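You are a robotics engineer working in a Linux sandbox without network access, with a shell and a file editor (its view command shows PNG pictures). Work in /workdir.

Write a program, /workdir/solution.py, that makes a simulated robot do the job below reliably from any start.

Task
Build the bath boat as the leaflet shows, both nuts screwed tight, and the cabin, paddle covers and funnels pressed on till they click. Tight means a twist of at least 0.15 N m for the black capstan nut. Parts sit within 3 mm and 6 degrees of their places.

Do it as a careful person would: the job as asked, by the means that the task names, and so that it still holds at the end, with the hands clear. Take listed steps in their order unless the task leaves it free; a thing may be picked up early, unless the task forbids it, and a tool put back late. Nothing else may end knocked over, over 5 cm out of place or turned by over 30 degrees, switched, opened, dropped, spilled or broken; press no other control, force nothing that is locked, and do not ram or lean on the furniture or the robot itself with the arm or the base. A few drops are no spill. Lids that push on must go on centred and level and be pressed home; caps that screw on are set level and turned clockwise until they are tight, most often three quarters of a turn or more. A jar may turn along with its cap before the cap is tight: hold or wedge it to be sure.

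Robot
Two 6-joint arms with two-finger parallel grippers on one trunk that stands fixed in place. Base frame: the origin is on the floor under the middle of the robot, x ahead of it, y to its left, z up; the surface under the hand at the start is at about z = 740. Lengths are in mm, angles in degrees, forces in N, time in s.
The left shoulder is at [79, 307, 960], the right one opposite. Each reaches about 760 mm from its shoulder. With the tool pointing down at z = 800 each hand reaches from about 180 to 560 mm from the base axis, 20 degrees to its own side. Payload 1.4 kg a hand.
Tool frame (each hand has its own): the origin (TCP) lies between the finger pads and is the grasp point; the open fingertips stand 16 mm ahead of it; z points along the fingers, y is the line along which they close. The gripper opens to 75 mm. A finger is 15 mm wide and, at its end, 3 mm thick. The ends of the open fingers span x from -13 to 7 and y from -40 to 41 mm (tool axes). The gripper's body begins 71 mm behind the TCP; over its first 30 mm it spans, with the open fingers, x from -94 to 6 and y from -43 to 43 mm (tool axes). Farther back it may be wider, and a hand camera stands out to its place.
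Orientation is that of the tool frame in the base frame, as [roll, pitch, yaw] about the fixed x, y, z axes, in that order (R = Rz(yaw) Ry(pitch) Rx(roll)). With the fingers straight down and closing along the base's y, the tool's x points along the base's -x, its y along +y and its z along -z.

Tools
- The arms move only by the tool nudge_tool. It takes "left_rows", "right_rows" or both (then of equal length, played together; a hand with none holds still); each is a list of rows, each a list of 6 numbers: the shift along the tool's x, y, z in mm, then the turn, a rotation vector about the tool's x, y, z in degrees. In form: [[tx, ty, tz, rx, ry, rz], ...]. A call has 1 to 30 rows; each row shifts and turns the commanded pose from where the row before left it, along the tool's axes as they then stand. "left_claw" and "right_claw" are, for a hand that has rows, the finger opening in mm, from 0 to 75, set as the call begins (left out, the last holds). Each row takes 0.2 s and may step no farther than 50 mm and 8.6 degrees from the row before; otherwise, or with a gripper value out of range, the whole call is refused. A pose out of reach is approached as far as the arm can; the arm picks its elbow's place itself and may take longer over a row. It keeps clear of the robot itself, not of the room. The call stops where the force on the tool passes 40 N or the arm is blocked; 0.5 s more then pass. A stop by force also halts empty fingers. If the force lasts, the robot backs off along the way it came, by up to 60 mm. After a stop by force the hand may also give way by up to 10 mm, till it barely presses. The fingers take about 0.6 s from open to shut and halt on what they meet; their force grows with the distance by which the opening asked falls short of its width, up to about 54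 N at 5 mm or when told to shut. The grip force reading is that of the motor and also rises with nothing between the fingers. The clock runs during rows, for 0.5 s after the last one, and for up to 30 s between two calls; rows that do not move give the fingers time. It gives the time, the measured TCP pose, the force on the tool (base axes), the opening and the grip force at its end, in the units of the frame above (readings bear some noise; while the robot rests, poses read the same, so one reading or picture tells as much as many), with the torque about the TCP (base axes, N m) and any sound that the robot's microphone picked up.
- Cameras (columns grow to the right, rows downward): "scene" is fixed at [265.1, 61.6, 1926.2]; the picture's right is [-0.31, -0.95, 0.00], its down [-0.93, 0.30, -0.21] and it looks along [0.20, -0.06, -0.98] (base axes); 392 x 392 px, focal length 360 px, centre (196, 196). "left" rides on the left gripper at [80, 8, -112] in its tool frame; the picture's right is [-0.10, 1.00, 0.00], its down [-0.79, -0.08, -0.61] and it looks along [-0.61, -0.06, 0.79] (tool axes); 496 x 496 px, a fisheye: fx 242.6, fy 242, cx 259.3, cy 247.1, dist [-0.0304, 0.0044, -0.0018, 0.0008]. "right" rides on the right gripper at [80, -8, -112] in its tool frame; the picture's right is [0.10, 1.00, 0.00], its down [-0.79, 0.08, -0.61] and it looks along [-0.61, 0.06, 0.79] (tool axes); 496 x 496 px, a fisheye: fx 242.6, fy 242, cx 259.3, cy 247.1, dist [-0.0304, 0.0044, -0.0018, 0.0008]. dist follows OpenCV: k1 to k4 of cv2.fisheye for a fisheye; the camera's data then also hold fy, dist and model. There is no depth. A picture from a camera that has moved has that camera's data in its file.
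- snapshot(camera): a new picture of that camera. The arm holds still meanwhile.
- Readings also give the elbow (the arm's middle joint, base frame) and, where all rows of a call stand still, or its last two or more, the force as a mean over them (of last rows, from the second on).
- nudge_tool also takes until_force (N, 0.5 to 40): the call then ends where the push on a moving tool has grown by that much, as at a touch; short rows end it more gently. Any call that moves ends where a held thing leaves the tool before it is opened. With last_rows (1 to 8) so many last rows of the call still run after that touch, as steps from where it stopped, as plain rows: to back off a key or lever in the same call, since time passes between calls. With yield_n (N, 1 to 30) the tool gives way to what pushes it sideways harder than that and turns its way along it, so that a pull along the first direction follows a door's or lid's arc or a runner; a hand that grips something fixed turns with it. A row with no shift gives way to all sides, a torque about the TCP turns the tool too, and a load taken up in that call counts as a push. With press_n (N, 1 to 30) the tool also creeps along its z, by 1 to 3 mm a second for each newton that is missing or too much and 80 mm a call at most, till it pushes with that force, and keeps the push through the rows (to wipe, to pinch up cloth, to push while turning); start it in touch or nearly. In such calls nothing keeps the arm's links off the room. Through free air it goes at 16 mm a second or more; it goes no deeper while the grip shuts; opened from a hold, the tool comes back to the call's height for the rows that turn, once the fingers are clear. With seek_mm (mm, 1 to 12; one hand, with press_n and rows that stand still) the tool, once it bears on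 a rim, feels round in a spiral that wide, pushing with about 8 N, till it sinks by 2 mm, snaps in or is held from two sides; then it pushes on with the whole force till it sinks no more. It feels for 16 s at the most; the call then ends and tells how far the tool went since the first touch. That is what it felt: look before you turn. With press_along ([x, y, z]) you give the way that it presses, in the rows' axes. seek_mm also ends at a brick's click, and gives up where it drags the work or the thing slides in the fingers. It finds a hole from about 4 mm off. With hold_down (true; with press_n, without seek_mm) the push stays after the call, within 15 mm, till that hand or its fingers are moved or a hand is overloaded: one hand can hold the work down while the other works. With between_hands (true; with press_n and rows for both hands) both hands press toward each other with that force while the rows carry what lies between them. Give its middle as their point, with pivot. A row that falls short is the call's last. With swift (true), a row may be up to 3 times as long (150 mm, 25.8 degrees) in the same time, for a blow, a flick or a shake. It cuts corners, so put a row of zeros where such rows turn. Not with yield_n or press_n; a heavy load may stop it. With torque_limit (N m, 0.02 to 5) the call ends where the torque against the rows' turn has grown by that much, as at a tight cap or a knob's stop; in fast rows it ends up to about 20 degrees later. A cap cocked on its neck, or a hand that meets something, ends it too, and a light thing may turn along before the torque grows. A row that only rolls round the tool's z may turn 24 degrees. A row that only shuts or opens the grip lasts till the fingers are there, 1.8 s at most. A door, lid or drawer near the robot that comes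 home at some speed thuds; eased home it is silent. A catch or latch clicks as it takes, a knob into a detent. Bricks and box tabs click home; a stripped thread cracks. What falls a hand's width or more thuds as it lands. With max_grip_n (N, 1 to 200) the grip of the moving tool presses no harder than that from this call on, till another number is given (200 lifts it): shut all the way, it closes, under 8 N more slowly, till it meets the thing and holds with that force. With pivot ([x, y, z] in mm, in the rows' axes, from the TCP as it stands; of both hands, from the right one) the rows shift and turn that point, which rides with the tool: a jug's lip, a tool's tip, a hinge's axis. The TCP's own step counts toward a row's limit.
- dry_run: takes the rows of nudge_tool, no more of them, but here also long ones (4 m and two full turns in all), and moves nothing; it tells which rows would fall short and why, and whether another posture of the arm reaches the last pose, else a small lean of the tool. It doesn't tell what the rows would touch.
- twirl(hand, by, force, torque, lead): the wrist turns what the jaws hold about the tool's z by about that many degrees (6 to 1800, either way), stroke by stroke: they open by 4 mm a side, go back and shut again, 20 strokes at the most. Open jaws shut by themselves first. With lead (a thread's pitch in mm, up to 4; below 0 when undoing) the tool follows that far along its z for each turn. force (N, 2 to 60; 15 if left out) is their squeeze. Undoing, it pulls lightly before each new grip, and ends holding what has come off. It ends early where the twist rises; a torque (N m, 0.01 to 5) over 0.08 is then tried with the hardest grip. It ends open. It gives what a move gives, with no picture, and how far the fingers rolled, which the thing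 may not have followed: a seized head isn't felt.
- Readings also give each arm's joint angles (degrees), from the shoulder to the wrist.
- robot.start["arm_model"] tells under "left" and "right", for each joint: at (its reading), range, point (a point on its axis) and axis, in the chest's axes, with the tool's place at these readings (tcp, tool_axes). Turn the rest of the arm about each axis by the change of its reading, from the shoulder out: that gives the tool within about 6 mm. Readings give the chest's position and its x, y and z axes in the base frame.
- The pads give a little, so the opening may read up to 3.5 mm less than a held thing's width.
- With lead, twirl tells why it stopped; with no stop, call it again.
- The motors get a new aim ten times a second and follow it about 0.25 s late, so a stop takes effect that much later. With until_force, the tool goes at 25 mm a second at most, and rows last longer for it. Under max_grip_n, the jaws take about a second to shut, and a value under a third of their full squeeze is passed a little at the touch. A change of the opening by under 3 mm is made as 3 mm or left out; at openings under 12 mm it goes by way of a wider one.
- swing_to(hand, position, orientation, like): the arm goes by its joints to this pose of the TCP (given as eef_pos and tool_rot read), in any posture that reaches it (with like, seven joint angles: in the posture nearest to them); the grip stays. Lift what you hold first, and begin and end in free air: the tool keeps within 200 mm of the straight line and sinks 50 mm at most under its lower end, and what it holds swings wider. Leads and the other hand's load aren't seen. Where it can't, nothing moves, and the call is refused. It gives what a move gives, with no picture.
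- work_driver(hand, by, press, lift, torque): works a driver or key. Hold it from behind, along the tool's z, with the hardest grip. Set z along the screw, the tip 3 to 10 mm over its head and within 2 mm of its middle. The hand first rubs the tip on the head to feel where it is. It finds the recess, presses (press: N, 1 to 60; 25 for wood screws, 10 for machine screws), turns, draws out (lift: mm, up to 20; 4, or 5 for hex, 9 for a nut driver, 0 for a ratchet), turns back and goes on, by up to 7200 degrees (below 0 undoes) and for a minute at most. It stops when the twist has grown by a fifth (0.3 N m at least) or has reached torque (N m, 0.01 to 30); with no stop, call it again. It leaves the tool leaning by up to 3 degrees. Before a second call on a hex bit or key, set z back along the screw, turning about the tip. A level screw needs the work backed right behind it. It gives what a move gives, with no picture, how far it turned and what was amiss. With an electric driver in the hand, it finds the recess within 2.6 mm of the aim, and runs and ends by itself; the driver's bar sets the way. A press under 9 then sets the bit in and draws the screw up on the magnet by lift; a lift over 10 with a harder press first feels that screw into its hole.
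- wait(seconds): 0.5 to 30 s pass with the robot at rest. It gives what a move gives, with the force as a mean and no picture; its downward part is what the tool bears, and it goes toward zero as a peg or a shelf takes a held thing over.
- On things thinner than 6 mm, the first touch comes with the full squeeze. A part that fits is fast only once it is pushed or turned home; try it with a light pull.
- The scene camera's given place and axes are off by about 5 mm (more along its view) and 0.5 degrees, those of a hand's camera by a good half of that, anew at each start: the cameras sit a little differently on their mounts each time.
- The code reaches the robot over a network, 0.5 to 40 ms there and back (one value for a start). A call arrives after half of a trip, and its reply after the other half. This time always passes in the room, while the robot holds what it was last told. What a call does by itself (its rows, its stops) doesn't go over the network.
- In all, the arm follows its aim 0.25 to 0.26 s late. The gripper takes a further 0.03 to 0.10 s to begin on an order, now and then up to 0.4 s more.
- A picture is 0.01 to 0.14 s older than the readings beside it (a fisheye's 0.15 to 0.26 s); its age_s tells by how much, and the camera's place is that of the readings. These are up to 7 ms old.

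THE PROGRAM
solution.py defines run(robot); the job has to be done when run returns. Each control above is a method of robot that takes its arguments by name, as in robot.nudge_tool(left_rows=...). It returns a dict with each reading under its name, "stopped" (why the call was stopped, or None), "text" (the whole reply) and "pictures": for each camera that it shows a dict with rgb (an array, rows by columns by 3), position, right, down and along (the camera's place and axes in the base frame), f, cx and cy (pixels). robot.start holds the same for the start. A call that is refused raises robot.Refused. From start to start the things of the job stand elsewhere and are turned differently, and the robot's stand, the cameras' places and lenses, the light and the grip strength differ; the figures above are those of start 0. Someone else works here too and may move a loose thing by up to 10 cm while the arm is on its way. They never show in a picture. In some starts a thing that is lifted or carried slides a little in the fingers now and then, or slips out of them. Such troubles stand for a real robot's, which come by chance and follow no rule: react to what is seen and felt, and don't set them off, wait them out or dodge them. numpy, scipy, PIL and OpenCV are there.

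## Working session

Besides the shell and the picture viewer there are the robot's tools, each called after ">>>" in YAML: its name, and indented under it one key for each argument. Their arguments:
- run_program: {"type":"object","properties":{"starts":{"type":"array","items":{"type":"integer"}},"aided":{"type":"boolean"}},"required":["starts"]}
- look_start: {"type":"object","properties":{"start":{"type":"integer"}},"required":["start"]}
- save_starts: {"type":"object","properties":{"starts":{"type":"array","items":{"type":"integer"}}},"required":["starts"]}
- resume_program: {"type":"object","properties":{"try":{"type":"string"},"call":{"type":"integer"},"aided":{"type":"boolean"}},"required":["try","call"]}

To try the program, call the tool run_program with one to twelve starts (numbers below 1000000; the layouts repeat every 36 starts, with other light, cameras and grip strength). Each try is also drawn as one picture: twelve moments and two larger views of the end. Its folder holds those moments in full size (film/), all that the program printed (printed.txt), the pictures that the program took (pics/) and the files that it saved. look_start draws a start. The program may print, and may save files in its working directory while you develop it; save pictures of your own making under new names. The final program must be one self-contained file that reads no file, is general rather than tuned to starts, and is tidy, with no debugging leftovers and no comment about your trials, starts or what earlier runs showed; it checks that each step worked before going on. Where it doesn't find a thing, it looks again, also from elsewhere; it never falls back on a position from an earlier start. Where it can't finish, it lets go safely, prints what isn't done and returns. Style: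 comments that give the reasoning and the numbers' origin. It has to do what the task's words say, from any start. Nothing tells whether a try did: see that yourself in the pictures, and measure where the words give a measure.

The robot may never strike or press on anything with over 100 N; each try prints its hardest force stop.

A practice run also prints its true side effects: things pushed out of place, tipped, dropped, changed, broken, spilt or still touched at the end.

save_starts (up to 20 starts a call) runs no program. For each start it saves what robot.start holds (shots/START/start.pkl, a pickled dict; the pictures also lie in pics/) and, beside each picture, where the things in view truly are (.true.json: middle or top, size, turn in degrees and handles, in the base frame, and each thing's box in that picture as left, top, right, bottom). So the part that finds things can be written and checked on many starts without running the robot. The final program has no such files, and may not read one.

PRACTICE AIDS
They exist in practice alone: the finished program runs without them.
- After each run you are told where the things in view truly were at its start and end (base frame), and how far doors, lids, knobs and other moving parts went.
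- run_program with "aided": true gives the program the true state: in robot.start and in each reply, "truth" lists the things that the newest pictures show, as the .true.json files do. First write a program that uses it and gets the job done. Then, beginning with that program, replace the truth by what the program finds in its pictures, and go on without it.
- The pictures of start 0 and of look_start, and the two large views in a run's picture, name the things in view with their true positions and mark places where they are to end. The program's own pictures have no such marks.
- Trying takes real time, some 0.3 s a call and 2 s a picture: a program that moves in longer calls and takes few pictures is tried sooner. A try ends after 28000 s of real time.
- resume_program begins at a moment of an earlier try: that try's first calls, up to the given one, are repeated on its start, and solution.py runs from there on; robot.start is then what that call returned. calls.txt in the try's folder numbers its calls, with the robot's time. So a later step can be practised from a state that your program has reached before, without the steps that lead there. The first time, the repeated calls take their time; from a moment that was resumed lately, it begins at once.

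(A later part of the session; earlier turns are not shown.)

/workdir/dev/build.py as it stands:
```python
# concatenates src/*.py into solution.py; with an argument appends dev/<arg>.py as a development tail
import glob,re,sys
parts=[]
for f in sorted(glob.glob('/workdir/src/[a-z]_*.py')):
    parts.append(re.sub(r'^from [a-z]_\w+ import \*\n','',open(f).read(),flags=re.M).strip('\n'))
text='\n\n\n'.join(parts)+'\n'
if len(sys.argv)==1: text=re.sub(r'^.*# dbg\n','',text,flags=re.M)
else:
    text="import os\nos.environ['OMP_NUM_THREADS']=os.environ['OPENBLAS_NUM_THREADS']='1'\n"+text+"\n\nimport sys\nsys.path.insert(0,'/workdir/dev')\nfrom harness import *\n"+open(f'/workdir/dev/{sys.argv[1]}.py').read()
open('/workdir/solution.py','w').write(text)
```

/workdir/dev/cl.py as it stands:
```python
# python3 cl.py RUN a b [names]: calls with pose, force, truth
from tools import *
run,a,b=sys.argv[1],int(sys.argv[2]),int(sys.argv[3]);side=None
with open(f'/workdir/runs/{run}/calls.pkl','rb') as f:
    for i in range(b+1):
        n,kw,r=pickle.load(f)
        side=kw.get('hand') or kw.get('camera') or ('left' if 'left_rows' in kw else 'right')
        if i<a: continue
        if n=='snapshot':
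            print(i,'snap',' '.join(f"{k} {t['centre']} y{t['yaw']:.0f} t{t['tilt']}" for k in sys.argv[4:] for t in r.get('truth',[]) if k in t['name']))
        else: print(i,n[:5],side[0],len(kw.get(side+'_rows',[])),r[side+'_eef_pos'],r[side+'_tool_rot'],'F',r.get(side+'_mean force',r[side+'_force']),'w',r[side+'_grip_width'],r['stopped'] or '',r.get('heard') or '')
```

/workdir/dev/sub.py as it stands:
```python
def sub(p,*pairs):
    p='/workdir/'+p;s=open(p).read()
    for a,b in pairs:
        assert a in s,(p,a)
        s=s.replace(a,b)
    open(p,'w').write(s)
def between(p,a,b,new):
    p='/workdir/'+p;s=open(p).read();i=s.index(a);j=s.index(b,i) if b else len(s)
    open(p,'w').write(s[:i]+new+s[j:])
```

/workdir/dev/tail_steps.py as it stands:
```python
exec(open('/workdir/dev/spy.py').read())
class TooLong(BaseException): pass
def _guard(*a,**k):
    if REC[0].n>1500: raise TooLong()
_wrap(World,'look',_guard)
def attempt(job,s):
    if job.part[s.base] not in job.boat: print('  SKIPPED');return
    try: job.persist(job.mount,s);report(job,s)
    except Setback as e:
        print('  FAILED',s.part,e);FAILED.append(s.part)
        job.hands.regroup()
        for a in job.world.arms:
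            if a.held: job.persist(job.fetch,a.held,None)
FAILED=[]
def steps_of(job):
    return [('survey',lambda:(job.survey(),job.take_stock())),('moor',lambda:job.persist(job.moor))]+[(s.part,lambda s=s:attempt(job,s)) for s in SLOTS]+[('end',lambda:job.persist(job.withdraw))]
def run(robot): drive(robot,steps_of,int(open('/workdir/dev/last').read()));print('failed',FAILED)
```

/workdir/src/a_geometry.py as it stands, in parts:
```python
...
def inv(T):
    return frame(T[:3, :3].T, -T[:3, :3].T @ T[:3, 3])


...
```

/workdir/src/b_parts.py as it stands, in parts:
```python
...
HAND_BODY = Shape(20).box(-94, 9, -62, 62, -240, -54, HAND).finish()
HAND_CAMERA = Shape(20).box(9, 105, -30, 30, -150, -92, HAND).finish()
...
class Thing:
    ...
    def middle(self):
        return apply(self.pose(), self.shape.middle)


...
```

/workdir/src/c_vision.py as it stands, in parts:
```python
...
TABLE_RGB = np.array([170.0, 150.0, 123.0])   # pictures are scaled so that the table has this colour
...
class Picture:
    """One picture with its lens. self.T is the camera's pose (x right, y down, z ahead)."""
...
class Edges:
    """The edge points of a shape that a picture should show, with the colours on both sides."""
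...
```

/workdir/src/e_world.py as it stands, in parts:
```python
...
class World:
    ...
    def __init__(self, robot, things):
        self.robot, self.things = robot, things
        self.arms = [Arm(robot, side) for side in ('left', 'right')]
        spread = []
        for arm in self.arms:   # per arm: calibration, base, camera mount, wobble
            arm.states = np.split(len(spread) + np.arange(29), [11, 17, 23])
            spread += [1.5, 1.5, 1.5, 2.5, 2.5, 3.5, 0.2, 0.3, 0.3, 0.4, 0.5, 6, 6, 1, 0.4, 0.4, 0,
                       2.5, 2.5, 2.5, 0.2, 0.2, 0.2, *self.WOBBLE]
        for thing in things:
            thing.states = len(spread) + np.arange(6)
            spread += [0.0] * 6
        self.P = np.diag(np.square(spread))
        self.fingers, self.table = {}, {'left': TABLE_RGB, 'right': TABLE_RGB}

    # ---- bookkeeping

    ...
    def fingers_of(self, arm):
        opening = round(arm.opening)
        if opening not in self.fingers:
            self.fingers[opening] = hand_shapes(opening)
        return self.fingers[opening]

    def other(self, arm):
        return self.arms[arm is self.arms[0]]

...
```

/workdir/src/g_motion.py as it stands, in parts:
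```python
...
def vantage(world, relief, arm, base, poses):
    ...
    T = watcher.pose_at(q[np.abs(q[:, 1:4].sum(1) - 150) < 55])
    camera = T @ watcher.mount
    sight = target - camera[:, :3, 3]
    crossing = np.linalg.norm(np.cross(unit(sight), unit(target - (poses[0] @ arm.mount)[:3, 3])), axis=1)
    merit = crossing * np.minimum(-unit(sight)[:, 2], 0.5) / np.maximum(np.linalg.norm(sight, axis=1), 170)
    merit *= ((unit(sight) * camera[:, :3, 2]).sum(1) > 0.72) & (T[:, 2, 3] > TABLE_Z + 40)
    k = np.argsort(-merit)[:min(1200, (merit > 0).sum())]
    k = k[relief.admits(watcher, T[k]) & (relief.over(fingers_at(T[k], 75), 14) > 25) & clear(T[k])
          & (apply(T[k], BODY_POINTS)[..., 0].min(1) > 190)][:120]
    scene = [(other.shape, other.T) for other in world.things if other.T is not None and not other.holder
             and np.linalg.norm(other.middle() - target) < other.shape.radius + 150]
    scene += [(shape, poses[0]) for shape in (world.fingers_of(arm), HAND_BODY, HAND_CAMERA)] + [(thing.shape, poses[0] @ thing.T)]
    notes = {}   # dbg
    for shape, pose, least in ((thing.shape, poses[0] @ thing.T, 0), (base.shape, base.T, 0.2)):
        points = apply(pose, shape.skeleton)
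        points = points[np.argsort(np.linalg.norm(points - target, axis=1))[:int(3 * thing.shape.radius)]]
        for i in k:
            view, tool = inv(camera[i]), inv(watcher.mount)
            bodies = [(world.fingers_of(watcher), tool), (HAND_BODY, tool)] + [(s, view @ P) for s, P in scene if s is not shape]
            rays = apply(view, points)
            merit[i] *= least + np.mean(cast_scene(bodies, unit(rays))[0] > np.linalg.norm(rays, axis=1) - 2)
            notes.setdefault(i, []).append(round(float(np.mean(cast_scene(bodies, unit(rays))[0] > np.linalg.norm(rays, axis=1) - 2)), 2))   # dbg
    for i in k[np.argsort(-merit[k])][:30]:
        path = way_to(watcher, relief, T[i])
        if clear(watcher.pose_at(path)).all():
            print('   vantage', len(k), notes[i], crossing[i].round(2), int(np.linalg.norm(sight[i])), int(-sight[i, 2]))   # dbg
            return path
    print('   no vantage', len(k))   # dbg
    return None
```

```bash
cd /workdir/dev; export OMP_NUM_THREADS=1; python3 cl.py 027_start0 92 108 deck | cut -c1-150; python3 lk.py 027_start0 98:deck 100:deck 68:bar half=250 N=480 cols=3
```

```text
92 snap deck [650.0, -187.0, 751.0] y-103 t0
93 nudge r 4 [619.0, -166.3, 769.1] [-179.8, 32.7, 168.8] F [-3.37, -0.66, 0.86] w 51.4  
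94 nudge r 3 [617.8, -166.1, 769.5] [-179.7, 32.3, 169.1] F [3.52, 1.06, -0.59] w 51.8  
95 nudge r 3 [617.4, -166.7, 769.8] [-179.7, 32.3, 169.1] F [2.79, 1.39, 0.19] w 51.8  
96 nudge r 2 [616.2, -167.5, 769.2] [-179.7, 32.0, 169.1] F [2.09, 0.67, 0.67] w 35.0  
97 nudge r 8 [606.8, -171.1, 793.4] [-178.6, 30.0, 169.6] F [0.07, 0.43, -2.3] w 35.0  
98 snap deck [639.0, -191.0, 773.0] y-103 t2
99 nudge r 16 [531.7, -267.5, 778.4] [-177.6, 30.0, -145.6] F [2.12, 0.3, -1.72] w 35.0  
100 snap deck [566.0, -257.0, 760.0] y-59 t2
101 nudge r 4 [537.1, -263.4, 771.4] [-177.1, 26.6, -146.6] F [-2.91, -0.37, 0.07] w 35.0  
102 nudge r 3 [539.6, -262.0, 772.9] [-176.7, 26.9, -146.5] F [-1.64, -0.39, -0.55] w 35.0  
103 nudge r 3 [542.3, -265.4, 774.4] [-177.0, 27.5, -147.0] F [-1.22, -0.01, -0.37] w 35.0  
104 nudge r 7 [541.2, -263.0, 767.3] [-176.7, 27.3, -146.3] F [0.12, -0.21, 0.24] w 35.0  
105 nudge r 2 [540.9, -263.1, 766.9] [-176.7, 27.3, -146.3] F [-0.11, -0.31, 0.86] w 44.8  
106 nudge r 8 [520.6, -277.7, 810.1] [-176.8, 26.9, -146.9] F [2.02, -0.12, -0.93] w 45.1  
107 swing r 0 [519.9, -278.0, 809.2] [-176.9, 26.8, -146.9] F [2.2, -0.7, 0.6] w 45.1  
108 snap deck [575.0, -257.0, 751.0] y-60 t0
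```

View /workdir/tmp/m.png

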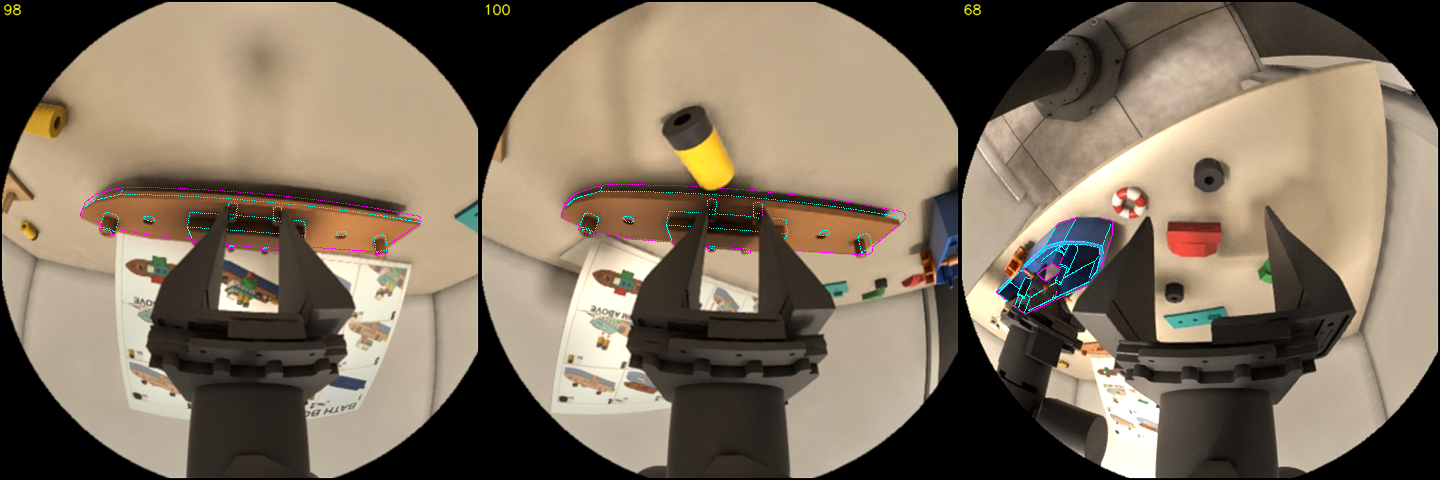

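```bash
cd /workdir/dev && export OMP_NUM_THREADS=1 && python3 - <<'E'
from sub import sub, between
between('src/g_motion.py',"    notes = {}   # dbg\n","    for i in k[np.argsort(-merit[k])][:30]",'''    own = [(shape, inv(watcher.mount)) for shape in (world.fingers_of(watcher), HAND_BODY)]
    lens = world.lenses[watcher.side]
    notes = {}   # dbg
    for i in k:   # the length of outline that would show, of the part and of its base
        lens.T = camera[i]
        seen = [(shape, inv(lens.T) @ pose) for shape, pose in scene]
        lengths = [Edges(lens, *seen[n], own + seen[:n] + seen[n + 1:], 4).weight.sum() + 1 for n in (0, 1)]
        merit[i] *= min(lengths) / (min(lengths) + 100)
        notes[i] = np.round(lengths)   # dbg
''')
between('src/g_motion.py',"    scene = [(other.shape","    own = [",'''    scene = [(thing.shape, poses[0] @ thing.T), (base.shape, base.T)]
    scene += [(shape, poses[0]) for shape in (world.fingers_of(arm), HAND_BODY, HAND_CAMERA)]
    scene += [(other.shape, other.T) for other in world.things if other.T is not None and other not in (thing, base)
              and np.linalg.norm(other.middle() - target) < other.shape.radius + 100]
''')
sub('src/g_motion.py',("> 190)][:120]","> 190)]\n    k = k[::1 + len(k) // 160][:80]"),("> 0.72)","> 0.78)"))
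sub('src/e_world.py',("        self.fingers, self.table = {}, {'left': TABLE_RGB, 'right': TABLE_RGB}\n","        self.fingers, self.table = {}, {'left': TABLE_RGB, 'right': TABLE_RGB}\n        self.lenses = {side: Picture(robot.start['pictures'][side]) for side in self.table}\n"))
E
V=1 python3 t_q.py 0 > ../tmp/a.txt & V=1 python3 t_q.py 2 > ../tmp/b.txt; wait; paste <(cut -c1-190 ../tmp/a.txt | sed 's/ [LRT].*   / /') <(cut -c1-90 ../tmp/b.txt| sed 's/ [LRT].*   / /')
```

```text
rudder vantage 80 [ 87. 961.] 0.98 235 185	rudder vantage 80 [ 96. 354.] 0.98 304 217
wheels vantage 80 [198. 755.] 0.78 245 174	wheels vantage 80 [245. 811.] 0.83 253 123
st bar vantage 44 [ 35. 660.] 1.0 364 212	st bar vantage 62 [ 16. 457.] 0.99 312 136
deck vantage 70 [679. 429.] 0.92 270 199	deck vantage 80 [642. 329.] 0.98 282 179
st nut vantage 44 [ 53. 245.] 0.79 192 126	st nut vantage 80 [132. 142.] 0.76 192 127
nd nut vantage 80 [79. 83.] 0.59 239 187	nd nut vantage 80 [ 61. 148.] 0.84 283 135
cabin vantage 80 [463. 389.] 0.99 218 192	cabin vantage 54 [220. 388.] 1.0 228 128
 cover vantage 80 [ 67. 327.] 0.94 222 168	 cover vantage 80 [ 99. 182.] 1.0 300 126
 cover vantage 80 [ 97. 205.] 0.86 233 148	 cover vantage 80 [177. 450.] 0.83 237 101
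roof vantage 80 [445. 376.] 0.89 215 150	roof vantage 80 [321. 147.] 1.0 215 122
funnel vantage 80 [227. 219.] 0.94 186 108	funnel vantage 80 [177. 253.] 0.92 225 128
funnel vantage 80 [163. 198.] 0.86 213 118	funnel vantage 80 [156. 138.] 0.97 221 104
lhouse vantage 72 [278. 186.] 0.99 209 139	lhouse vantage 80 [252. 262.] 0.99 207 162
e ring vantage 80 [112. 305.] 0.69 193 132	e ring vantage 80 [164. 253.] 0.99 194 133
mast vantage 12 [ 41. 226.] 0.98 328 231	mast vantage 45 [ 70. 226.] 0.92 227 117
0: (457,-67,124)->(410,24,78)|deck R30>30w36 R10>10w30 |cove L30>30w36 L50>50w36 R10>10w56 |funn TOWr30(-36,135) R41>50w21  65s 14	2: (300,49,83)->(386,24,90)|deck L20>20w30 |cabi R10>10w36 L40>50w36 L0>0w39  49s 15
```

```bash
cd /workdir/dev && python3 - <<'E'
from sub import sub
sub('dev/tail_steps.py',("if REC[0].n>1500: raise","if REC[0].n>1300 or len(FAILED)>1: raise"))
E
echo 99 > last; cd ..; python3 dev/build.py tail_steps; python3 -c "import solution"; rm -rf runs/025_start[02357]/pics; df -h /workdir | tail -1
```

```text
/dev/vda        252G  3.1G   79G   4% /
```

>>> run_program:
  starts: [1,2,3,4,6,7,8,10]
  aided: true

```text
start 1: the program ran to its end; ended at 2327 s after 1175 calls; force stops 1, the hardest at 40 N; side effects: none; picture: runs/028_start1/film.png
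truly, at the start (base frame, mm): blue boat hull middle [385.0, 164.0, 770.0], turned -86.0 degrees; steel ballast bar middle [221.0, 7.0, 750.0], turned -146.0 degrees; orange paddle wheels middle [476.0, -129.0, 774.0], turned -81.0 degrees; yellow rudder middle [221.0, -74.0, 745.0], turned -158.0 degrees; brown boat deck middle [530.0, 157.0, 751.0], turned -86.0 degrees; teal cabin roof middle [467.0, 406.0, 748.0], turned 114.0 degrees; cream wheelhouse middle [687.0, -92.0, 754.0], turned 116.0 degrees; white mast middle [514.0, -209.0, 787.0], turned -81.0 degrees; life ring middle [251.0, 345.0, 745.0], turned -79.0 degrees; black capstan nut middle [554.0, 525.0, 749.0], turned -124.0 degrees; black capstan nut middle [188.0, 394.0, 749.0], turned 22.0 degrees; red paddle cover middle [361.0, 496.0, 749.0], turned 116.0 degrees; green paddle cover middle [216.0, 157.0, 749.0], turned 54.0 degrees; white boat cabin middle [357.0, -137.0, 766.0], turned -115.0 degrees; yellow boat funnel middle [518.0, -326.0, 751.0], turned 51.0 degrees; yellow boat funnel middle [353.0, -259.0, 751.0], turned 41.0 degrees
truly, at the end (base frame, mm): blue boat hull middle [396.0, -1.0, 770.0], turned -104.0 degrees; orange paddle wheels middle [395.0, -8.0, 771.0], turned -104.0 degrees; yellow rudder middle [433.0, 143.0, 769.0], turned 76.0 degrees; brown boat deck middle [392.0, -18.0, 791.0], turned -104.0 degrees; teal cabin roof middle [394.0, -12.0, 828.0], turned -104.0 degrees; cream wheelhouse middle [387.0, -43.0, 839.0], turned 166.0 degrees; white mast middle [365.0, -126.0, 825.0], turned 136.0 degrees; life ring middle [425.0, 106.0, 791.0], turned -102.0 degrees; black capstan nut middle [413.0, 65.0, 795.0], turned -174.0 degrees; black capstan nut middle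 [374.0, -90.0, 795.0], turned 83.0 degrees; red paddle cover middle [434.0, -18.0, 795.0], turned -104.0 degrees; green paddle cover middle [355.0, 2.0, 795.0], turned -102.0 degrees; white boat cabin middle [394.0, -12.0, 812.0], turned -104.0 degrees; yellow boat funnel middle [401.0, 17.0, 846.0], turned -66.0 degrees; yellow boat funnel middle [394.0, -10.0, 846.0], turned -44.0 degrees; wooden parts holder middle [482.0, -168.0, 758.0], turned -81.0 degrees
0:62 1:99 2:150 3:179 4:297 5:363 6:466 7:575 8:618 9:712 10:920 11:948 12:1006 13:1072 14:1107 15:1140 16:1170 17:1173
failed ['red cover']

start 2: the program ran to its end; ended at 2044 s after 1088 calls; force stops 0; side effects: none; picture: runs/028_start2/film.png
truly, at the start (base frame, mm): blue boat hull middle [298.0, 32.0, 770.0], turned 83.0 degrees; steel ballast bar middle [295.0, -239.0, 750.0], turned 156.0 degrees; orange paddle wheels middle [403.0, -301.0, 774.0], turned -93.0 degrees; yellow rudder middle [465.0, -172.0, 745.0], turned -102.0 degrees; brown boat deck middle [502.0, 30.0, 751.0], turned 85.0 degrees; teal cabin roof middle [226.0, 281.0, 748.0], turned -69.0 degrees; cream wheelhouse middle [646.0, -349.0, 754.0], turned -90.0 degrees; white mast middle [424.0, -386.0, 787.0], turned -93.0 degrees; life ring middle [233.0, 451.0, 745.0], turned 153.0 degrees; black capstan nut middle [410.0, 78.0, 749.0], turned -145.0 degrees; black capstan nut middle [207.0, 375.0, 749.0], turned 167.0 degrees; red paddle cover middle [509.0, 277.0, 749.0], turned 116.0 degrees; green paddle cover middle [400.0, 362.0, 749.0], turned 101.0 degrees; white boat cabin middle [262.0, -391.0, 760.0], turned 108.0 degrees; yellow boat funnel middle [335.0, -496.0, 751.0], turned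 49.0 degrees; yellow boat funnel middle [399.0, -131.0, 751.0], turned -143.0 degrees
truly, at the end (base frame, mm): blue boat hull middle [412.0, 2.0, 770.0], turned 95.0 degrees; orange paddle wheels middle [410.0, 9.0, 771.0], turned -85.0 degrees; yellow rudder middle [425.0, -146.0, 769.0], turned 95.0 degrees; brown boat deck middle [410.0, 18.0, 791.0], turned 95.0 degrees; teal cabin roof middle [411.0, 13.0, 828.0], turned 95.0 degrees; cream wheelhouse middle [408.0, 45.0, 839.0], turned 5.0 degrees; white mast middle [401.0, 130.0, 825.0], turned -99.0 degrees; life ring middle [422.0, -109.0, 791.0], turned -23.0 degrees; black capstan nut middle [418.0, -67.0, 795.0], turned 20.0 degrees; black capstan nut middle [404.0, 92.0, 795.0], turned -124.0 degrees; red paddle cover middle [370.0, 5.0, 795.0], turned 96.0 degrees; green paddle cover middle [452.0, 12.0, 795.0], turned 95.0 degrees; white boat cabin middle [411.0, 12.0, 812.0], turned 95.0 degrees; yellow boat funnel middle [411.0, 10.0, 846.0], turned 79.0 degrees; yellow boat funnel middle [413.0, -18.0, 846.0], turned 75.0 degrees; wooden parts holder middle [400.0, -340.0, 758.0], turned -93.0 degrees
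0:63 1:115 2:191 3:223 4:249 5:280 6:396 7:511 8:580 9:645 10:825 11:868 12:938 13:997 14:1027 15:1054 16:1086 17:1088
failed []

start 3: the program ran to its end; ended at 1849 s after 942 calls; force stops 0; side effects: none; picture: runs/028_start3/film.png
truly, at the start (base frame, mm): blue boat hull middle [354.0, 108.0, 770.0], turned 70.0 degrees; steel ballast bar middle [230.0, 187.0, 750.0], turned 8.0 degrees; orange paddle wheels middle [465.0, -198.0, 774.0], turned -93.0 degrees; yellow rudder middle [427.0, -119.0, 745.0], turned 162.0 degrees; brown boat deck middle [537.0, 83.0, 751.0], turned 97.0 degrees; teal cabin roof middle [433.0, 497.0, 748.0], turned 68.0 degrees; cream wheelhouse middle [625.0, -173.0, 754.0], turned 136.0 degrees; white mast middle [486.0, -283.0, 787.0], turned -93.0 degrees; life ring middle [404.0, 390.0, 745.0], turned -100.0 degrees; black capstan nut middle [339.0, 363.0, 749.0], turned 19.0 degrees; black capstan nut middle [261.0, 359.0, 749.0], turned -20.0 degrees; red paddle cover middle [273.0, 559.0, 749.0], turned -87.0 degrees; green paddle cover middle [511.0, 311.0, 749.0], turned 161.0 degrees; white boat cabin middle [308.0, -134.0, 760.0], turned 158.0 degrees; yellow boat funnel middle [539.0, -368.0, 751.0], turned -164.0 degrees; yellow boat funnel middle [573.0, -276.0, 751.0], turned 64.0 degrees
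truly, at the end (base frame, mm): blue boat hull middle [415.0, 21.0, 770.0], turned 94.0 degrees; orange paddle wheels middle [414.0, 27.0, 771.0], turned -86.0 degrees; yellow rudder middle [427.0, -128.0, 769.0], turned 94.0 degrees; brown boat deck middle [414.0, 38.0, 791.0], turned 94.0 degrees; teal cabin roof middle [415.0, 34.0, 828.0], turned 93.0 degrees; cream wheelhouse middle [413.0, 66.0, 839.0], turned -176.0 degrees; white mast middle [406.0, 150.0, 825.0], turned -15.0 degrees; life ring middle [422.0, -89.0, 791.0], turned -85.0 degrees; black capstan nut middle [408.0, 112.0, 795.0], turned 132.0 degrees; black capstan nut middle [420.0, -48.0, 795.0], turned -169.0 degrees; red paddle cover middle [374.0, 26.0, 795.0], turned 93.0 degrees; green paddle cover middle [455.0, 31.0, 795.0], turned 94.0 degrees; white boat cabin middle [414.0, 32.0, 812.0], turned 94.0 degrees; yellow boat funnel middle [417.0, 2.0, 846.0], turned -63.0 degrees; yellow boat funnel middle [415.0, 30.0, 846.0], turned 85.0 degrees; wooden parts holder middle [463.0, -237.0, 758.0], turned -93.0 degrees
0:63 1:100 2:153 3:180 4:245 5:290 6:405 7:521 8:602 9:641 10:720 11:744 12:790 13:859 14:884 15:910 16:940 17:942
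failed []

start 4: the program ran to its end; ended at 2239 s after 1196 calls; force stops 0; side effects: none; picture: runs/028_start4/film.png
truly, at the start (base frame, mm): blue boat hull middle [471.0, 118.0, 770.0], turned 97.0 degrees; steel ballast bar middle [284.0, -331.0, 750.0], turned -108.0 degrees; orange paddle wheels middle [536.0, -211.0, 774.0], turned -103.0 degrees; yellow rudder middle [303.0, -51.0, 745.0], turned -109.0 degrees; brown boat deck middle [629.0, 153.0, 751.0], turned -94.0 degrees; teal cabin roof middle [606.0, 397.0, 748.0], turned -175.0 degrees; cream wheelhouse middle [367.0, -22.0, 754.0], turned 105.0 degrees; white mast middle [541.0, -299.0, 787.0], turned -103.0 degrees; life ring middle [374.0, 243.0, 745.0], turned 80.0 degrees; black capstan nut middle [303.0, 127.0, 749.0], turned 58.0 degrees; black capstan nut middle [431.0, 463.0, 749.0], turned -170.0 degrees; red paddle cover middle [544.0, 466.0, 749.0], turned 6.0 degrees; green paddle cover middle [352.0, 320.0, 749.0], turned -173.0 degrees; white boat cabin middle [406.0, -303.0, 760.0], turned 98.0 degrees; yellow boat funnel middle [280.0, -136.0, 751.0], turned 10.0 degrees; yellow boat funnel middle [641.0, -185.0, 751.0], turned 84.0 degrees
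truly, at the end (base frame, mm): blue boat hull middle [403.0, -10.0, 770.0], turned 85.0 degrees; orange paddle wheels middle [404.0, -3.0, 771.0], turned -95.0 degrees; yellow rudder middle [391.0, -158.0, 769.0], turned 85.0 degrees; brown boat deck middle [406.0, 6.0, 791.0], turned 85.0 degrees; teal cabin roof middle [406.0, 1.0, 828.0], turned 84.0 degrees; cream wheelhouse middle [409.0, 33.0, 839.0], turned 175.0 degrees; white mast middle [416.0, 118.0, 825.0], turned -48.0 degrees; life ring middle [395.0, -120.0, 791.0], turned 115.0 degrees; black capstan nut middle [411.0, 80.0, 795.0], turned 6.0 degrees; black capstan nut middle [397.0, -79.0, 795.0], turned -41.0 degrees; red paddle cover middle [364.0, 0.0, 795.0], turned 84.0 degrees; green paddle cover middle [445.0, -7.0, 795.0], turned 85.0 degrees; white boat cabin middle [405.0, 0.0, 812.0], turned 85.0 degrees; yellow boat funnel middle [405.0, -2.0, 846.0], turned 63.0 degrees; yellow boat funnel middle [402.0, -29.0, 846.0], turned -82.0 degrees; wooden parts holder middle [526.0, -252.0, 758.0], turned -103.0 degrees
0:62 1:98 2:143 3:178 4:212 5:273 6:375 7:502 8:580 9:625 10:898 11:933 12:1030 13:1092 14:1131 15:1163 16:1194 17:1196
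failed []

start 6: the program ran to its end; ended at 2076 s after 1095 calls; force stops 1, the hardest at 40 N; side effects: none; picture: runs/028_start6/film.png
truly, at the start (base frame, mm): blue boat hull middle [487.0, 49.0, 770.0], turned -93.0 degrees; steel ballast bar middle [674.0, -222.0, 750.0], turned -14.0 degrees; orange paddle wheels middle [524.0, -250.0, 774.0], turned -93.0 degrees; yellow rudder middle [658.0, -90.0, 745.0], turned 107.0 degrees; brown boat deck middle [582.0, 38.0, 751.0], turned -92.0 degrees; teal cabin roof middle [469.0, 496.0, 748.0], turned 76.0 degrees; cream wheelhouse middle [442.0, -151.0, 754.0], turned -95.0 degrees; white mast middle [545.0, -336.0, 787.0], turned -93.0 degrees; life ring middle [344.0, 515.0, 745.0], turned -20.0 degrees; black capstan nut middle [386.0, 350.0, 749.0], turned 173.0 degrees; black capstan nut middle [546.0, 286.0, 749.0], turned -14.0 degrees; red paddle cover middle [314.0, 439.0, 749.0], turned 64.0 degrees; green paddle cover middle [361.0, 156.0, 749.0], turned -50.0 degrees; white boat cabin middle [409.0, -333.0, 760.0], turned 94.0 degrees; yellow boat funnel middle [363.0, -243.0, 751.0], turned 158.0 degrees; yellow boat funnel middle [368.0, -165.0, 751.0], turned -91.0 degrees
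truly, at the end (base frame, mm): blue boat hull middle [399.0, 26.0, 770.0], turned -84.0 degrees; orange paddle wheels middle [400.0, 19.0, 771.0], turned -83.0 degrees; yellow rudder middle [383.0, 173.0, 769.0], turned 96.0 degrees; brown boat deck middle [401.0, 8.0, 791.0], turned -84.0 degrees; teal cabin roof middle [401.0, 13.0, 828.0], turned -83.0 degrees; cream wheelhouse middle [405.0, -18.0, 839.0], turned 7.0 degrees; white mast middle [414.0, -103.0, 825.0], turned -67.0 degrees; life ring middle [387.0, 134.0, 791.0], turned 41.0 degrees; black capstan nut middle [409.0, -65.0, 795.0], turned 109.0 degrees; black capstan nut middle [392.0, 94.0, 795.0], turned 154.0 degrees; red paddle cover middle [441.0, 23.0, 795.0], turned -82.0 degrees; green paddle cover middle [360.0, 14.0, 795.0], turned -83.0 degrees; white boat cabin middle [401.0, 14.0, 812.0], turned -83.0 degrees; yellow boat funnel middle [397.0, 44.0, 846.0], turned 51.0 degrees; yellow boat funnel middle [401.0, 16.0, 846.0], turned -67.0 degrees; wooden parts holder middle [521.0, -291.0, 758.0], turned -93.0 degrees
0:62 1:99 2:148 3:178 4:210 5:243 6:372 7:509 8:595 9:638 10:753 11:783 12:848 13:912 14:940 15:1061 16:1094 17:1095
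failed []

start 7: the program ran to its end; ended at 2207 s after 1185 calls; force stops 0; side effects: none; picture: runs/028_start7/film.png
truly, at the start (base frame, mm): blue boat hull middle [478.0, 74.0, 770.0], turned -94.0 degrees; steel ballast bar middle [371.0, 19.0, 750.0], turned -149.0 degrees; orange paddle wheels middle [531.0, -217.0, 774.0], turned -89.0 degrees; yellow rudder middle [308.0, 51.0, 745.0], turned -160.0 degrees; brown boat deck middle [599.0, 1.0, 751.0], turned 101.0 degrees; teal cabin roof middle [611.0, 332.0, 748.0], turned -176.0 degrees; cream wheelhouse middle [719.0, -247.0, 754.0], turned -95.0 degrees; white mast middle [558.0, -300.0, 787.0], turned -89.0 degrees; life ring middle [418.0, 585.0, 745.0], turned 66.0 degrees; black capstan nut middle [397.0, 193.0, 749.0], turned 40.0 degrees; black capstan nut middle [330.0, 167.0, 749.0], turned 136.0 degrees; red paddle cover middle [399.0, 468.0, 749.0], turned 136.0 degrees; green paddle cover middle [314.0, 246.0, 749.0], turned 78.0 degrees; white boat cabin middle [349.0, -190.0, 760.0], turned 154.0 degrees; yellow boat funnel middle [394.0, -336.0, 751.0], turned -146.0 degrees; yellow boat funnel middle [401.0, -46.0, 751.0], turned -100.0 degrees
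truly, at the end (base frame, mm): blue boat hull middle [414.0, 5.0, 770.0], turned -84.0 degrees; orange paddle wheels middle [415.0, -3.0, 771.0], turned -84.0 degrees; yellow rudder middle [400.0, 152.0, 769.0], turned 96.0 degrees; brown boat deck middle [416.0, -13.0, 791.0], turned -84.0 degrees; teal cabin roof middle [415.0, -8.0, 828.0], turned -84.0 degrees; cream wheelhouse middle [418.0, -40.0, 839.0], turned 5.0 degrees; white mast middle [427.0, -125.0, 825.0], turned -65.0 degrees; life ring middle [403.0, 113.0, 791.0], turned -169.0 degrees; black capstan nut middle [423.0, -86.0, 795.0], turned 11.0 degrees; black capstan nut middle [407.0, 73.0, 795.0], turned 85.0 degrees; red paddle cover middle [455.0, 1.0, 795.0], turned -85.0 degrees; green paddle cover middle [374.0, -7.0, 795.0], turned -84.0 degrees; white boat cabin middle [415.0, -7.0, 812.0], turned -84.0 degrees; yellow boat funnel middle [415.0, -5.0, 846.0], turned -70.0 degrees; yellow boat funnel middle [412.0, 23.0, 846.0], turned 70.0 degrees; wooden parts holder middle [532.0, -256.0, 758.0], turned -88.0 degrees
0:63 1:121 2:183 3:213 4:320 5:393 6:508 7:618 8:742 9:805 10:908 11:959 12:1020 13:1066 14:1111 15:1149 16:1182 17:1185
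failed []

start 8: the program ran to its end; ended at 1677 s after 841 calls; force stops 0; side effects: none; picture: runs/028_start8/film.png
truly, at the start (base frame, mm): blue boat hull middle [575.0, 30.0, 770.0], turned -78.0 degrees; steel ballast bar middle [479.0, -117.0, 750.0], turned 101.0 degrees; orange paddle wheels middle [717.0, -230.0, 774.0], turned -96.0 degrees; yellow rudder middle [578.0, -354.0, 745.0], turned -133.0 degrees; brown boat deck middle [695.0, 87.0, 751.0], turned 98.0 degrees; teal cabin roof middle [574.0, 320.0, 748.0], turned 101.0 degrees; cream wheelhouse middle [435.0, -377.0, 754.0], turned 15.0 degrees; white mast middle [733.0, -316.0, 787.0], turned -96.0 degrees; life ring middle [379.0, 276.0, 745.0], turned 69.0 degrees; black capstan nut middle [469.0, 78.0, 749.0], turned 47.0 degrees; black capstan nut middle [436.0, 273.0, 749.0], turned -37.0 degrees; red paddle cover middle [369.0, 399.0, 749.0], turned 67.0 degrees; green paddle cover middle [450.0, 172.0, 749.0], turned 135.0 degrees; white boat cabin middle [411.0, -41.0, 760.0], turned -95.0 degrees; yellow boat funnel middle [616.0, -413.0, 751.0], turned -125.0 degrees; yellow boat funnel middle [385.0, -186.0, 751.0], turned 82.0 degrees
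truly, at the end (base frame, mm): blue boat hull middle [361.0, -21.0, 770.0], turned -50.0 degrees; orange paddle wheels middle [365.0, -27.0, 771.0], turned -50.0 degrees; yellow rudder middle [266.0, 93.0, 769.0], turned 130.0 degrees; brown boat deck middle [371.0, -34.0, 791.0], turned -50.0 degrees; teal cabin roof middle [574.0, 320.0, 748.0], turned 101.0 degrees; cream wheelhouse middle [435.0, -377.0, 754.0], turned 15.0 degrees; white mast middle [733.0, -318.0, 787.0], turned -96.0 degrees; life ring middle [379.0, 276.0, 745.0], turned 69.0 degrees; black capstan nut middle [317.0, 32.0, 795.0], turned 53.0 degrees; black capstan nut middle [419.0, -91.0, 795.0], turned 140.0 degrees; red paddle cover middle [396.0, 0.0, 796.0], turned -51.0 degrees; green paddle cover middle [333.0, -52.0, 795.0], turned -50.0 degrees; white boat cabin middle [367.0, -29.0, 812.0], turned -51.0 degrees; yellow boat funnel middle [385.0, -186.0, 751.0], turned 82.0 degrees; wooden parts holder middle [713.0, -271.0, 758.0], turned -96.0 degrees
0:62 1:101 2:150 3:185 4:245 5:311 6:419 7:599 8:675 9:737 Setback('the arm fell short')
failed ['red cover']

start 10: the program ran to its end; ended at 2180 s after 1242 calls; force stops 0; side effects: none; picture: runs/028_start10/film.png
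truly, at the start (base frame, mm): blue boat hull middle [358.0, -65.0, 770.0], turned -88.0 degrees; steel ballast bar middle [237.0, -60.0, 750.0], turned -67.0 degrees; orange paddle wheels middle [427.0, -385.0, 774.0], turned -81.0 degrees; yellow rudder middle [185.0, -308.0, 745.0], turned 85.0 degrees; brown boat deck middle [493.0, -23.0, 751.0], turned -96.0 degrees; teal cabin roof middle [298.0, 278.0, 748.0], turned -129.0 degrees; cream wheelhouse middle [249.0, -343.0, 754.0], turned 75.0 degrees; white mast middle [465.0, -464.0, 787.0], turned -81.0 degrees; life ring middle [383.0, 381.0, 745.0], turned 144.0 degrees; black capstan nut middle [348.0, 179.0, 749.0], turned -90.0 degrees; black capstan nut middle [291.0, 376.0, 749.0], turned 117.0 degrees; red paddle cover middle [245.0, 46.0, 749.0], turned -26.0 degrees; green paddle cover middle [417.0, 295.0, 749.0], turned -101.0 degrees; white boat cabin middle [270.0, -461.0, 760.0], turned -81.0 degrees; yellow boat funnel middle [327.0, -286.0, 751.0], turned 123.0 degrees; yellow boat funnel middle [458.0, -303.0, 751.0], turned -105.0 degrees
truly, at the end (base frame, mm): blue boat hull middle [390.0, 26.0, 770.0], turned -100.0 degrees; orange paddle wheels middle [390.0, 20.0, 771.0], turned -100.0 degrees; yellow rudder middle [415.0, 173.0, 769.0], turned 80.0 degrees; brown boat deck middle [387.0, 9.0, 791.0], turned -100.0 degrees; teal cabin roof middle [388.0, 14.0, 828.0], turned -100.0 degrees; cream wheelhouse middle [383.0, -18.0, 839.0], turned 81.0 degrees; white mast middle [368.0, -101.0, 825.0], turned 170.0 degrees; life ring middle [409.0, 135.0, 791.0], turned -104.0 degrees; black capstan nut middle [374.0, -63.0, 795.0], turned -95.0 degrees; black capstan nut middle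 [402.0, 94.0, 795.0], turned 155.0 degrees; red paddle cover middle [429.0, 12.0, 795.0], turned -100.0 degrees; green paddle cover middle [349.0, 26.0, 795.0], turned -100.0 degrees; white boat cabin middle [388.0, 15.0, 812.0], turned -100.0 degrees; yellow boat funnel middle [388.0, 17.0, 846.0], turned -99.0 degrees; yellow boat funnel middle [393.0, 45.0, 846.0], turned -72.0 degrees; wooden parts holder middle [431.0, -422.0, 758.0], turned -81.0 degrees
0:62 1:82 2:168 3:202 4:534 5:569 6:673 7:797 8:886 9:939 10:990 11:1019 12:1067 13:1128 14:1171 15:1208 16:1239 17:1242
failed []
```

```bash
cd /workdir; for s in 1 2 3 4 6 7 8 10; do echo "-- $s"; awk '/^==/{st=$3" "$4} /SETBACK|FAILED|no vantage|thud|crack/{print st": "substr($0,3,110)}' runs/028_start$s/log.txt | sed 's/SETBACK //' | uniq -c; grep "TRUE ballast" runs/028_start$s/log.txt | cut -c1-55; done
```

```text
-- 1
      1 ballast bar: the arm fell short
      1 ballast bar: the ballast bar does not sit right
      2 deck call: the arm fell short
      1 green cover: something is in the way of the green cover
      1 red cover: stopped in row 4 (right hand): the force on the tool passed its limit at 40 N (the readings are from a
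      6 red cover: the red cover does not click
      1 red cover: FAILED red cover the red cover does not click
  TRUE ballast bar [0.3 0.7 0.4] yaw -180.0 tilt 0 hull
-- 2
      1 green cover: the arm fell short
      1 red cover: the red cover does not go on
  TRUE ballast bar [-0.9  1.4  0.4] yaw -180.0 tilt 0 h
-- 3
      1 deck call: the boat is not where it was
      1 second nut: the second nut is not where it was
  TRUE ballast bar [-1.  -1.   0.4] yaw 0.0 tilt 0 hull
-- 4
      1 second nut: the fingers missed the second nut
      1 red cover: the red cover does not go on
      3 red cover: something is in the way of the red cover
      1 first funnel: the first funnel does not sit right
  TRUE ballast bar [0.3 0.  0.4] yaw 1.0 tilt 0 hull [3
-- 6
      1 first nut: the arm fell short
      1 second nut: the fingers missed the second nut
      1 red cover: stopped in row 2 (left hand): the force on the tool passed its limit at 40 N (the readings are from af
      1 red cover: stopped in row 8 (left hand): the held thing left the tool; the commanded pose is now the measured one
      1 red cover: the fingers missed the red cover
      1 second funnel: the second funnel does not click
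      2 life ring: something is in the way of the life ring
  TRUE ballast bar [-0.7  0.1  0.4] yaw -180.0 tilt 0 h
-- 7
      1 ballast bar: the ballast bar does not sit right
      1 cabin call: the fingers missed the cabin
      1 cabin call: the cabin is not where it was
      1 cabin call: the fingers missed the cabin
  TRUE ballast bar [0.3 0.8 0.4] yaw -1.0 tilt 0 hull [
-- 8
      1 second nut: the fingers missed the second nut
      1 second nut: the second nut does not sit right
      1 green cover: the fingers missed the green cover
      2 red cover: something is in the way of the red cover
      5 red cover: the arm fell short
      1 red cover: FAILED red cover the arm fell short
  TRUE ballast bar [ 0.2 -1.   0.4] yaw 1.0 tilt 0 hull
-- 10
      1 rudder call: the fingers missed the rudder
      1 rudder call: the arm fell short
      1 rudder call: the fingers missed the rudder
      2 ballast bar: the ballast bar does not go on
      1 second nut: the fingers missed the second nut
      1 cabin call: the cabin is not where it was
      1 green cover: something is in the way of the green cover
  TRUE ballast bar [ 0.8 -0.5  0.4] yaw 0.0 tilt 0 hull
```

View /workdir/runs/028_start3/film.png

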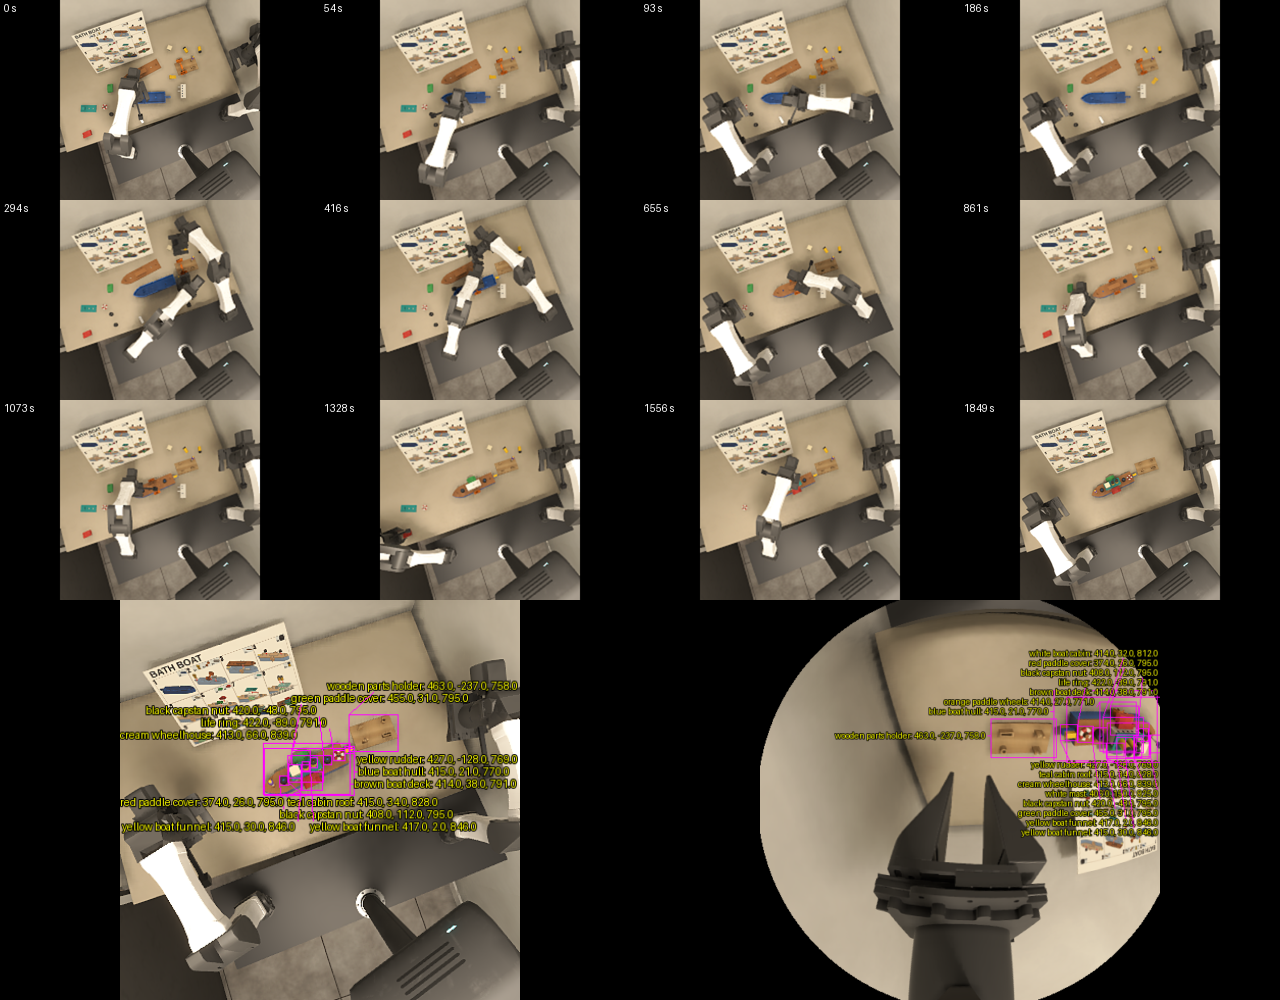

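```bash
cd /workdir; cat > dev/lg <<'E'
#!/bin/bash
# lg RUN STEP [grep -v pattern]
awk -v s="$2" '/^== /{on=($2==s)} on' /workdir/runs/${1/_/_start}/log.txt | grep -Ev "${3:-ZZZ}" | sed -E 's/ +/ /g; s/\[ /[/g; s/ \]/]/g; s/([0-9])\.([] ])/\1\2/g' | cut -c1-${W:-110}
E
chmod +x dev/lg; dev/lg 028_4 10 " see " | head -50; echo ...; dev/lg 028_4 10 " see |hover|down" | tail -42
```

```text
== 10 red cover call 625
 pick red cover left at [547 467] lean 10 w 56.0 skew 0 cost 6.9 call 625
 held: span 55.7 pinch [-1.9 0 9.1] planned [0 0 8] turned [0.2 -2.1 -0.1]
 put red cover at [424 332] lean 12 call 634
 pick red cover left at [422 332] lean 20 w 56.0 skew 0 cost 3.7 call 644
 held: span 56.0 pinch [2 -0 10.6] planned [0 0 11] turned [0.2 0.6 0.1]
 insert red cover lean 21 call 653
 vantage 80 [127 397] 0.87 300 151
 hover [0 0] [-2.1 2 2.5] [0.1 -0 -0.1] [-0.5 0.4 0.7]
 hover [0 0] [0.6 -1.9 3.4] [-0.2 -0.2 -0.1] [-0.3 0.2 0.7]
 hover [0 0] [0.3 -0.4 3.5] [-0.1 -0.3 -0.1] [0 -0.4 0.6]
 down [-0.6 0.4 0.7] [-1 0.2 5.1]
 hover [0 0] [-0.3 1.4 3.2] [0.1 0 0] [-0.3 -0.4 0.7]
 hover [0 0] [0.3 -0.3 2.3] [-0 -0.2 0.2] [0.3 -0.1 0.7]
 down [-0.4 -0.2 0.4] [-1.3 0.1 1.7]
 hover [-0.2 0.2] [-0.3 0 3.5] [-0.1 -0.2 -0] [-0.5 0.3 0.6]
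 down [-0.7 -0 0.1] [-1 0.3 4.8]
 hover [0 0.5] [-0.8 1.2 1] [0.1 0.2 -0] [-0.7 0.2 0.7]
 down [-0.3 0.7 -0] [-0.8 -0.3 2.5]
 hover [0.2 0.5] [-0.5 0.9 3.8] [-0.1 -0.1 -0.1] [-0.5 -0.3 1]
 down [-0.4 0.7 0.4] [-1.3 0.3 4.4]
 hover [0.2 0.2] [0.2 0.8 4.5] [-0.1 -0.3 0.1] [0.1 0.1 0.6]
 down [-0.3 0.9 1.4] [-1.5 0.6 4.7]
 hover [-0.5 -0.2] [-0.5 0.1 2.4] [0.3 -0 0.2] [-0.4 0.2 0.6]
 down [-0.9 -0.5 -0.2] [-1.3 1.1 2.5]
 hover [0.5 0.2] [-0.7 0.4 2.5] [0.2 -0.1 -0.3] [0.1 -0.2 0.4]
 down [-0.5 -0.1 0.5] [-1.1 0.4 4.5]
 hover [0.5 0.2] [1.1 0.4 3.9] [0 -0.1 0.1] [0.1 0.1 1.1]
 down [0.9 -0 4.5] [-1.4 0.4 5.8]
 hover [-0.5 -0.8] [-1.8 -0.2 0.8] [0.1 0.1 0] [-0.5 0.5 0.7]
 hover [-0.5 -0.8] [-0.7 -0.4 2.8] [0.1 0 -0] [-0.1 -0.1 0.8]
 down [-0.7 -0.7 1.3] [-0.5 0.7 4]
 hover [0.5 0.2] [1 0.3 3.3] [-0.4 -0.2 0.1] [-0 -0.2 0.5]
 down [0.6 0.1 3] [-2.1 0.9 4.4]
 hover [0 -1] [1 -0.5 4.2] [0.1 -0.1 -0.1] [0.2 -0.1 0.6]
 down [0.6 -1.4 3.8] [-1.8 0.9 5.5]
 hover [-0.2 -1] [-1.2 -1.4 2.8] [-0.1 -0 -0.1] [-0.5 -0.4 0.8]
 down [-1 -1.9 1.7] [-0.2 1 3.9]
 hover [0 -1] [1.2 0.3 3.7] [0 0.1 -0] [-0.5 -0 0.9]
 hover [0 -1] [0.3 -0.9 4] [-0 -0.2 0.2] [-0.2 -0.1 0.7]
 down [-0.7 -0 2] [-0.9 0.5 6.5]
 hover [0.2 0.2] [0.8 0.8 3.6] [0.1 -0.1 -0.1] [-0.5 -0.1 0.5]
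 down [-0.2 0.5 1.7] [-1.4 0.5 5.1]
 hover [0.2 0.2] [0.3 1.3 3.8] [-0.2 -0.2 -0] [-0.1 -0.1 0.8]
 down [-0.1 1.4 0.1] [-1 -0.2 1.8]
 hover [-0.5 -1] [-1 -1.2 2.9] [-0 0 0.1] [-0.1 -0 0.6]
 down [-1.3 -1.1 1.2] [-0.5 0.9 2.9]
 hover [0.2 0.2] [0.3 0.6 2.8] [-0 0.1 -0.1] [-0.3 0.1 0.3]
 down [0.4 0.1 2.5] [-1.5 0.9 3.2]
 hover [-1.5 0] [-1.1 -0.8 4] [-0.1 -0.1 -0] [-0.3 0.2 0.7]
...
== 10 red cover call 625
 pick red cover left at [547 467] lean 10 w 56.0 skew 0 cost 6.9 call 625
 held: span 55.7 pinch [-1.9 0 9.1] planned [0 0 8] turned [0.2 -2.1 -0.1]
 put red cover at [424 332] lean 12 call 634
 pick red cover left at [422 332] lean 20 w 56.0 skew 0 cost 3.7 call 644
 held: span 56.0 pinch [2 -0 10.6] planned [0 0 11] turned [0.2 0.6 0.1]
 insert red cover lean 21 call 653
 vantage 80 [127 397] 0.87 300 151
 SETBACK the red cover does not go on
 put red cover at [316 188] lean 17 call 776
 pick red cover right at [317 189] lean 30 w 56.0 skew 0 cost 6.2 call 786
 held: span 55.0 pinch [3.3 0.1 14.2] planned [0 0 13.5] turned [0 0.7 0]
 insert red cover lean 31 call 795
 vantage 80 [124 411] 0.99 239 178
 SETBACK something is in the way of the red cover
 put red cover at [400 -280] lean 30 call 805
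 pick red cover right at [402 -281] lean 20 w 56.0 skew 0 cost 6.6 call 817
 held: span 56.0 pinch [0.6 0 11.5] planned [0 0 11] turned [0.2 0.9 0]
 insert red cover lean 21 call 825
 vantage 80 [106 140] 0.89 251 176
 SETBACK something is in the way of the red cover
 put red cover at [400 -280] lean 19 call 835
 pick red cover right at [400 -280] lean 20 w 56.0 skew 0 cost 10.6 call 846
 held: span 55.4 pinch [1.3 0 12.9] planned [0 0 13.5] turned [0.1 1.3 -0.3]
 insert red cover lean 21 call 856
 vantage 80 [114 141] 0.89 250 176
 SETBACK something is in the way of the red cover
 insert red cover lean 20 call 866
 vantage 80 [152 278] 0.79 243 151
 home [0.4 -0.2 3.6] [-1 -0.4 1.7]
 home [0.5 -0.1 3.9] [-0.7 -0.4 3.6]
 home [0.8 0.1 5] [-1.8 -0.5 8.5]
 there [-1.1 0.4 3] [0.1 1.9 0.1] [-0.4 -0.7 0.5]
 misfit 2 [-0.2 0 1.4 0.4 -0.9 -0.2]
 #895 {'heard': 'snap'}
 pushed right 10 [-0.6 3.9 -0.4] [-0.1 1.1 16]
 TRUE red cover [0.6 -0.6 0.5] yaw 0.0 tilt 0 hull [403.0, -10.0, 770.0] 85.0
 cpu 39
```

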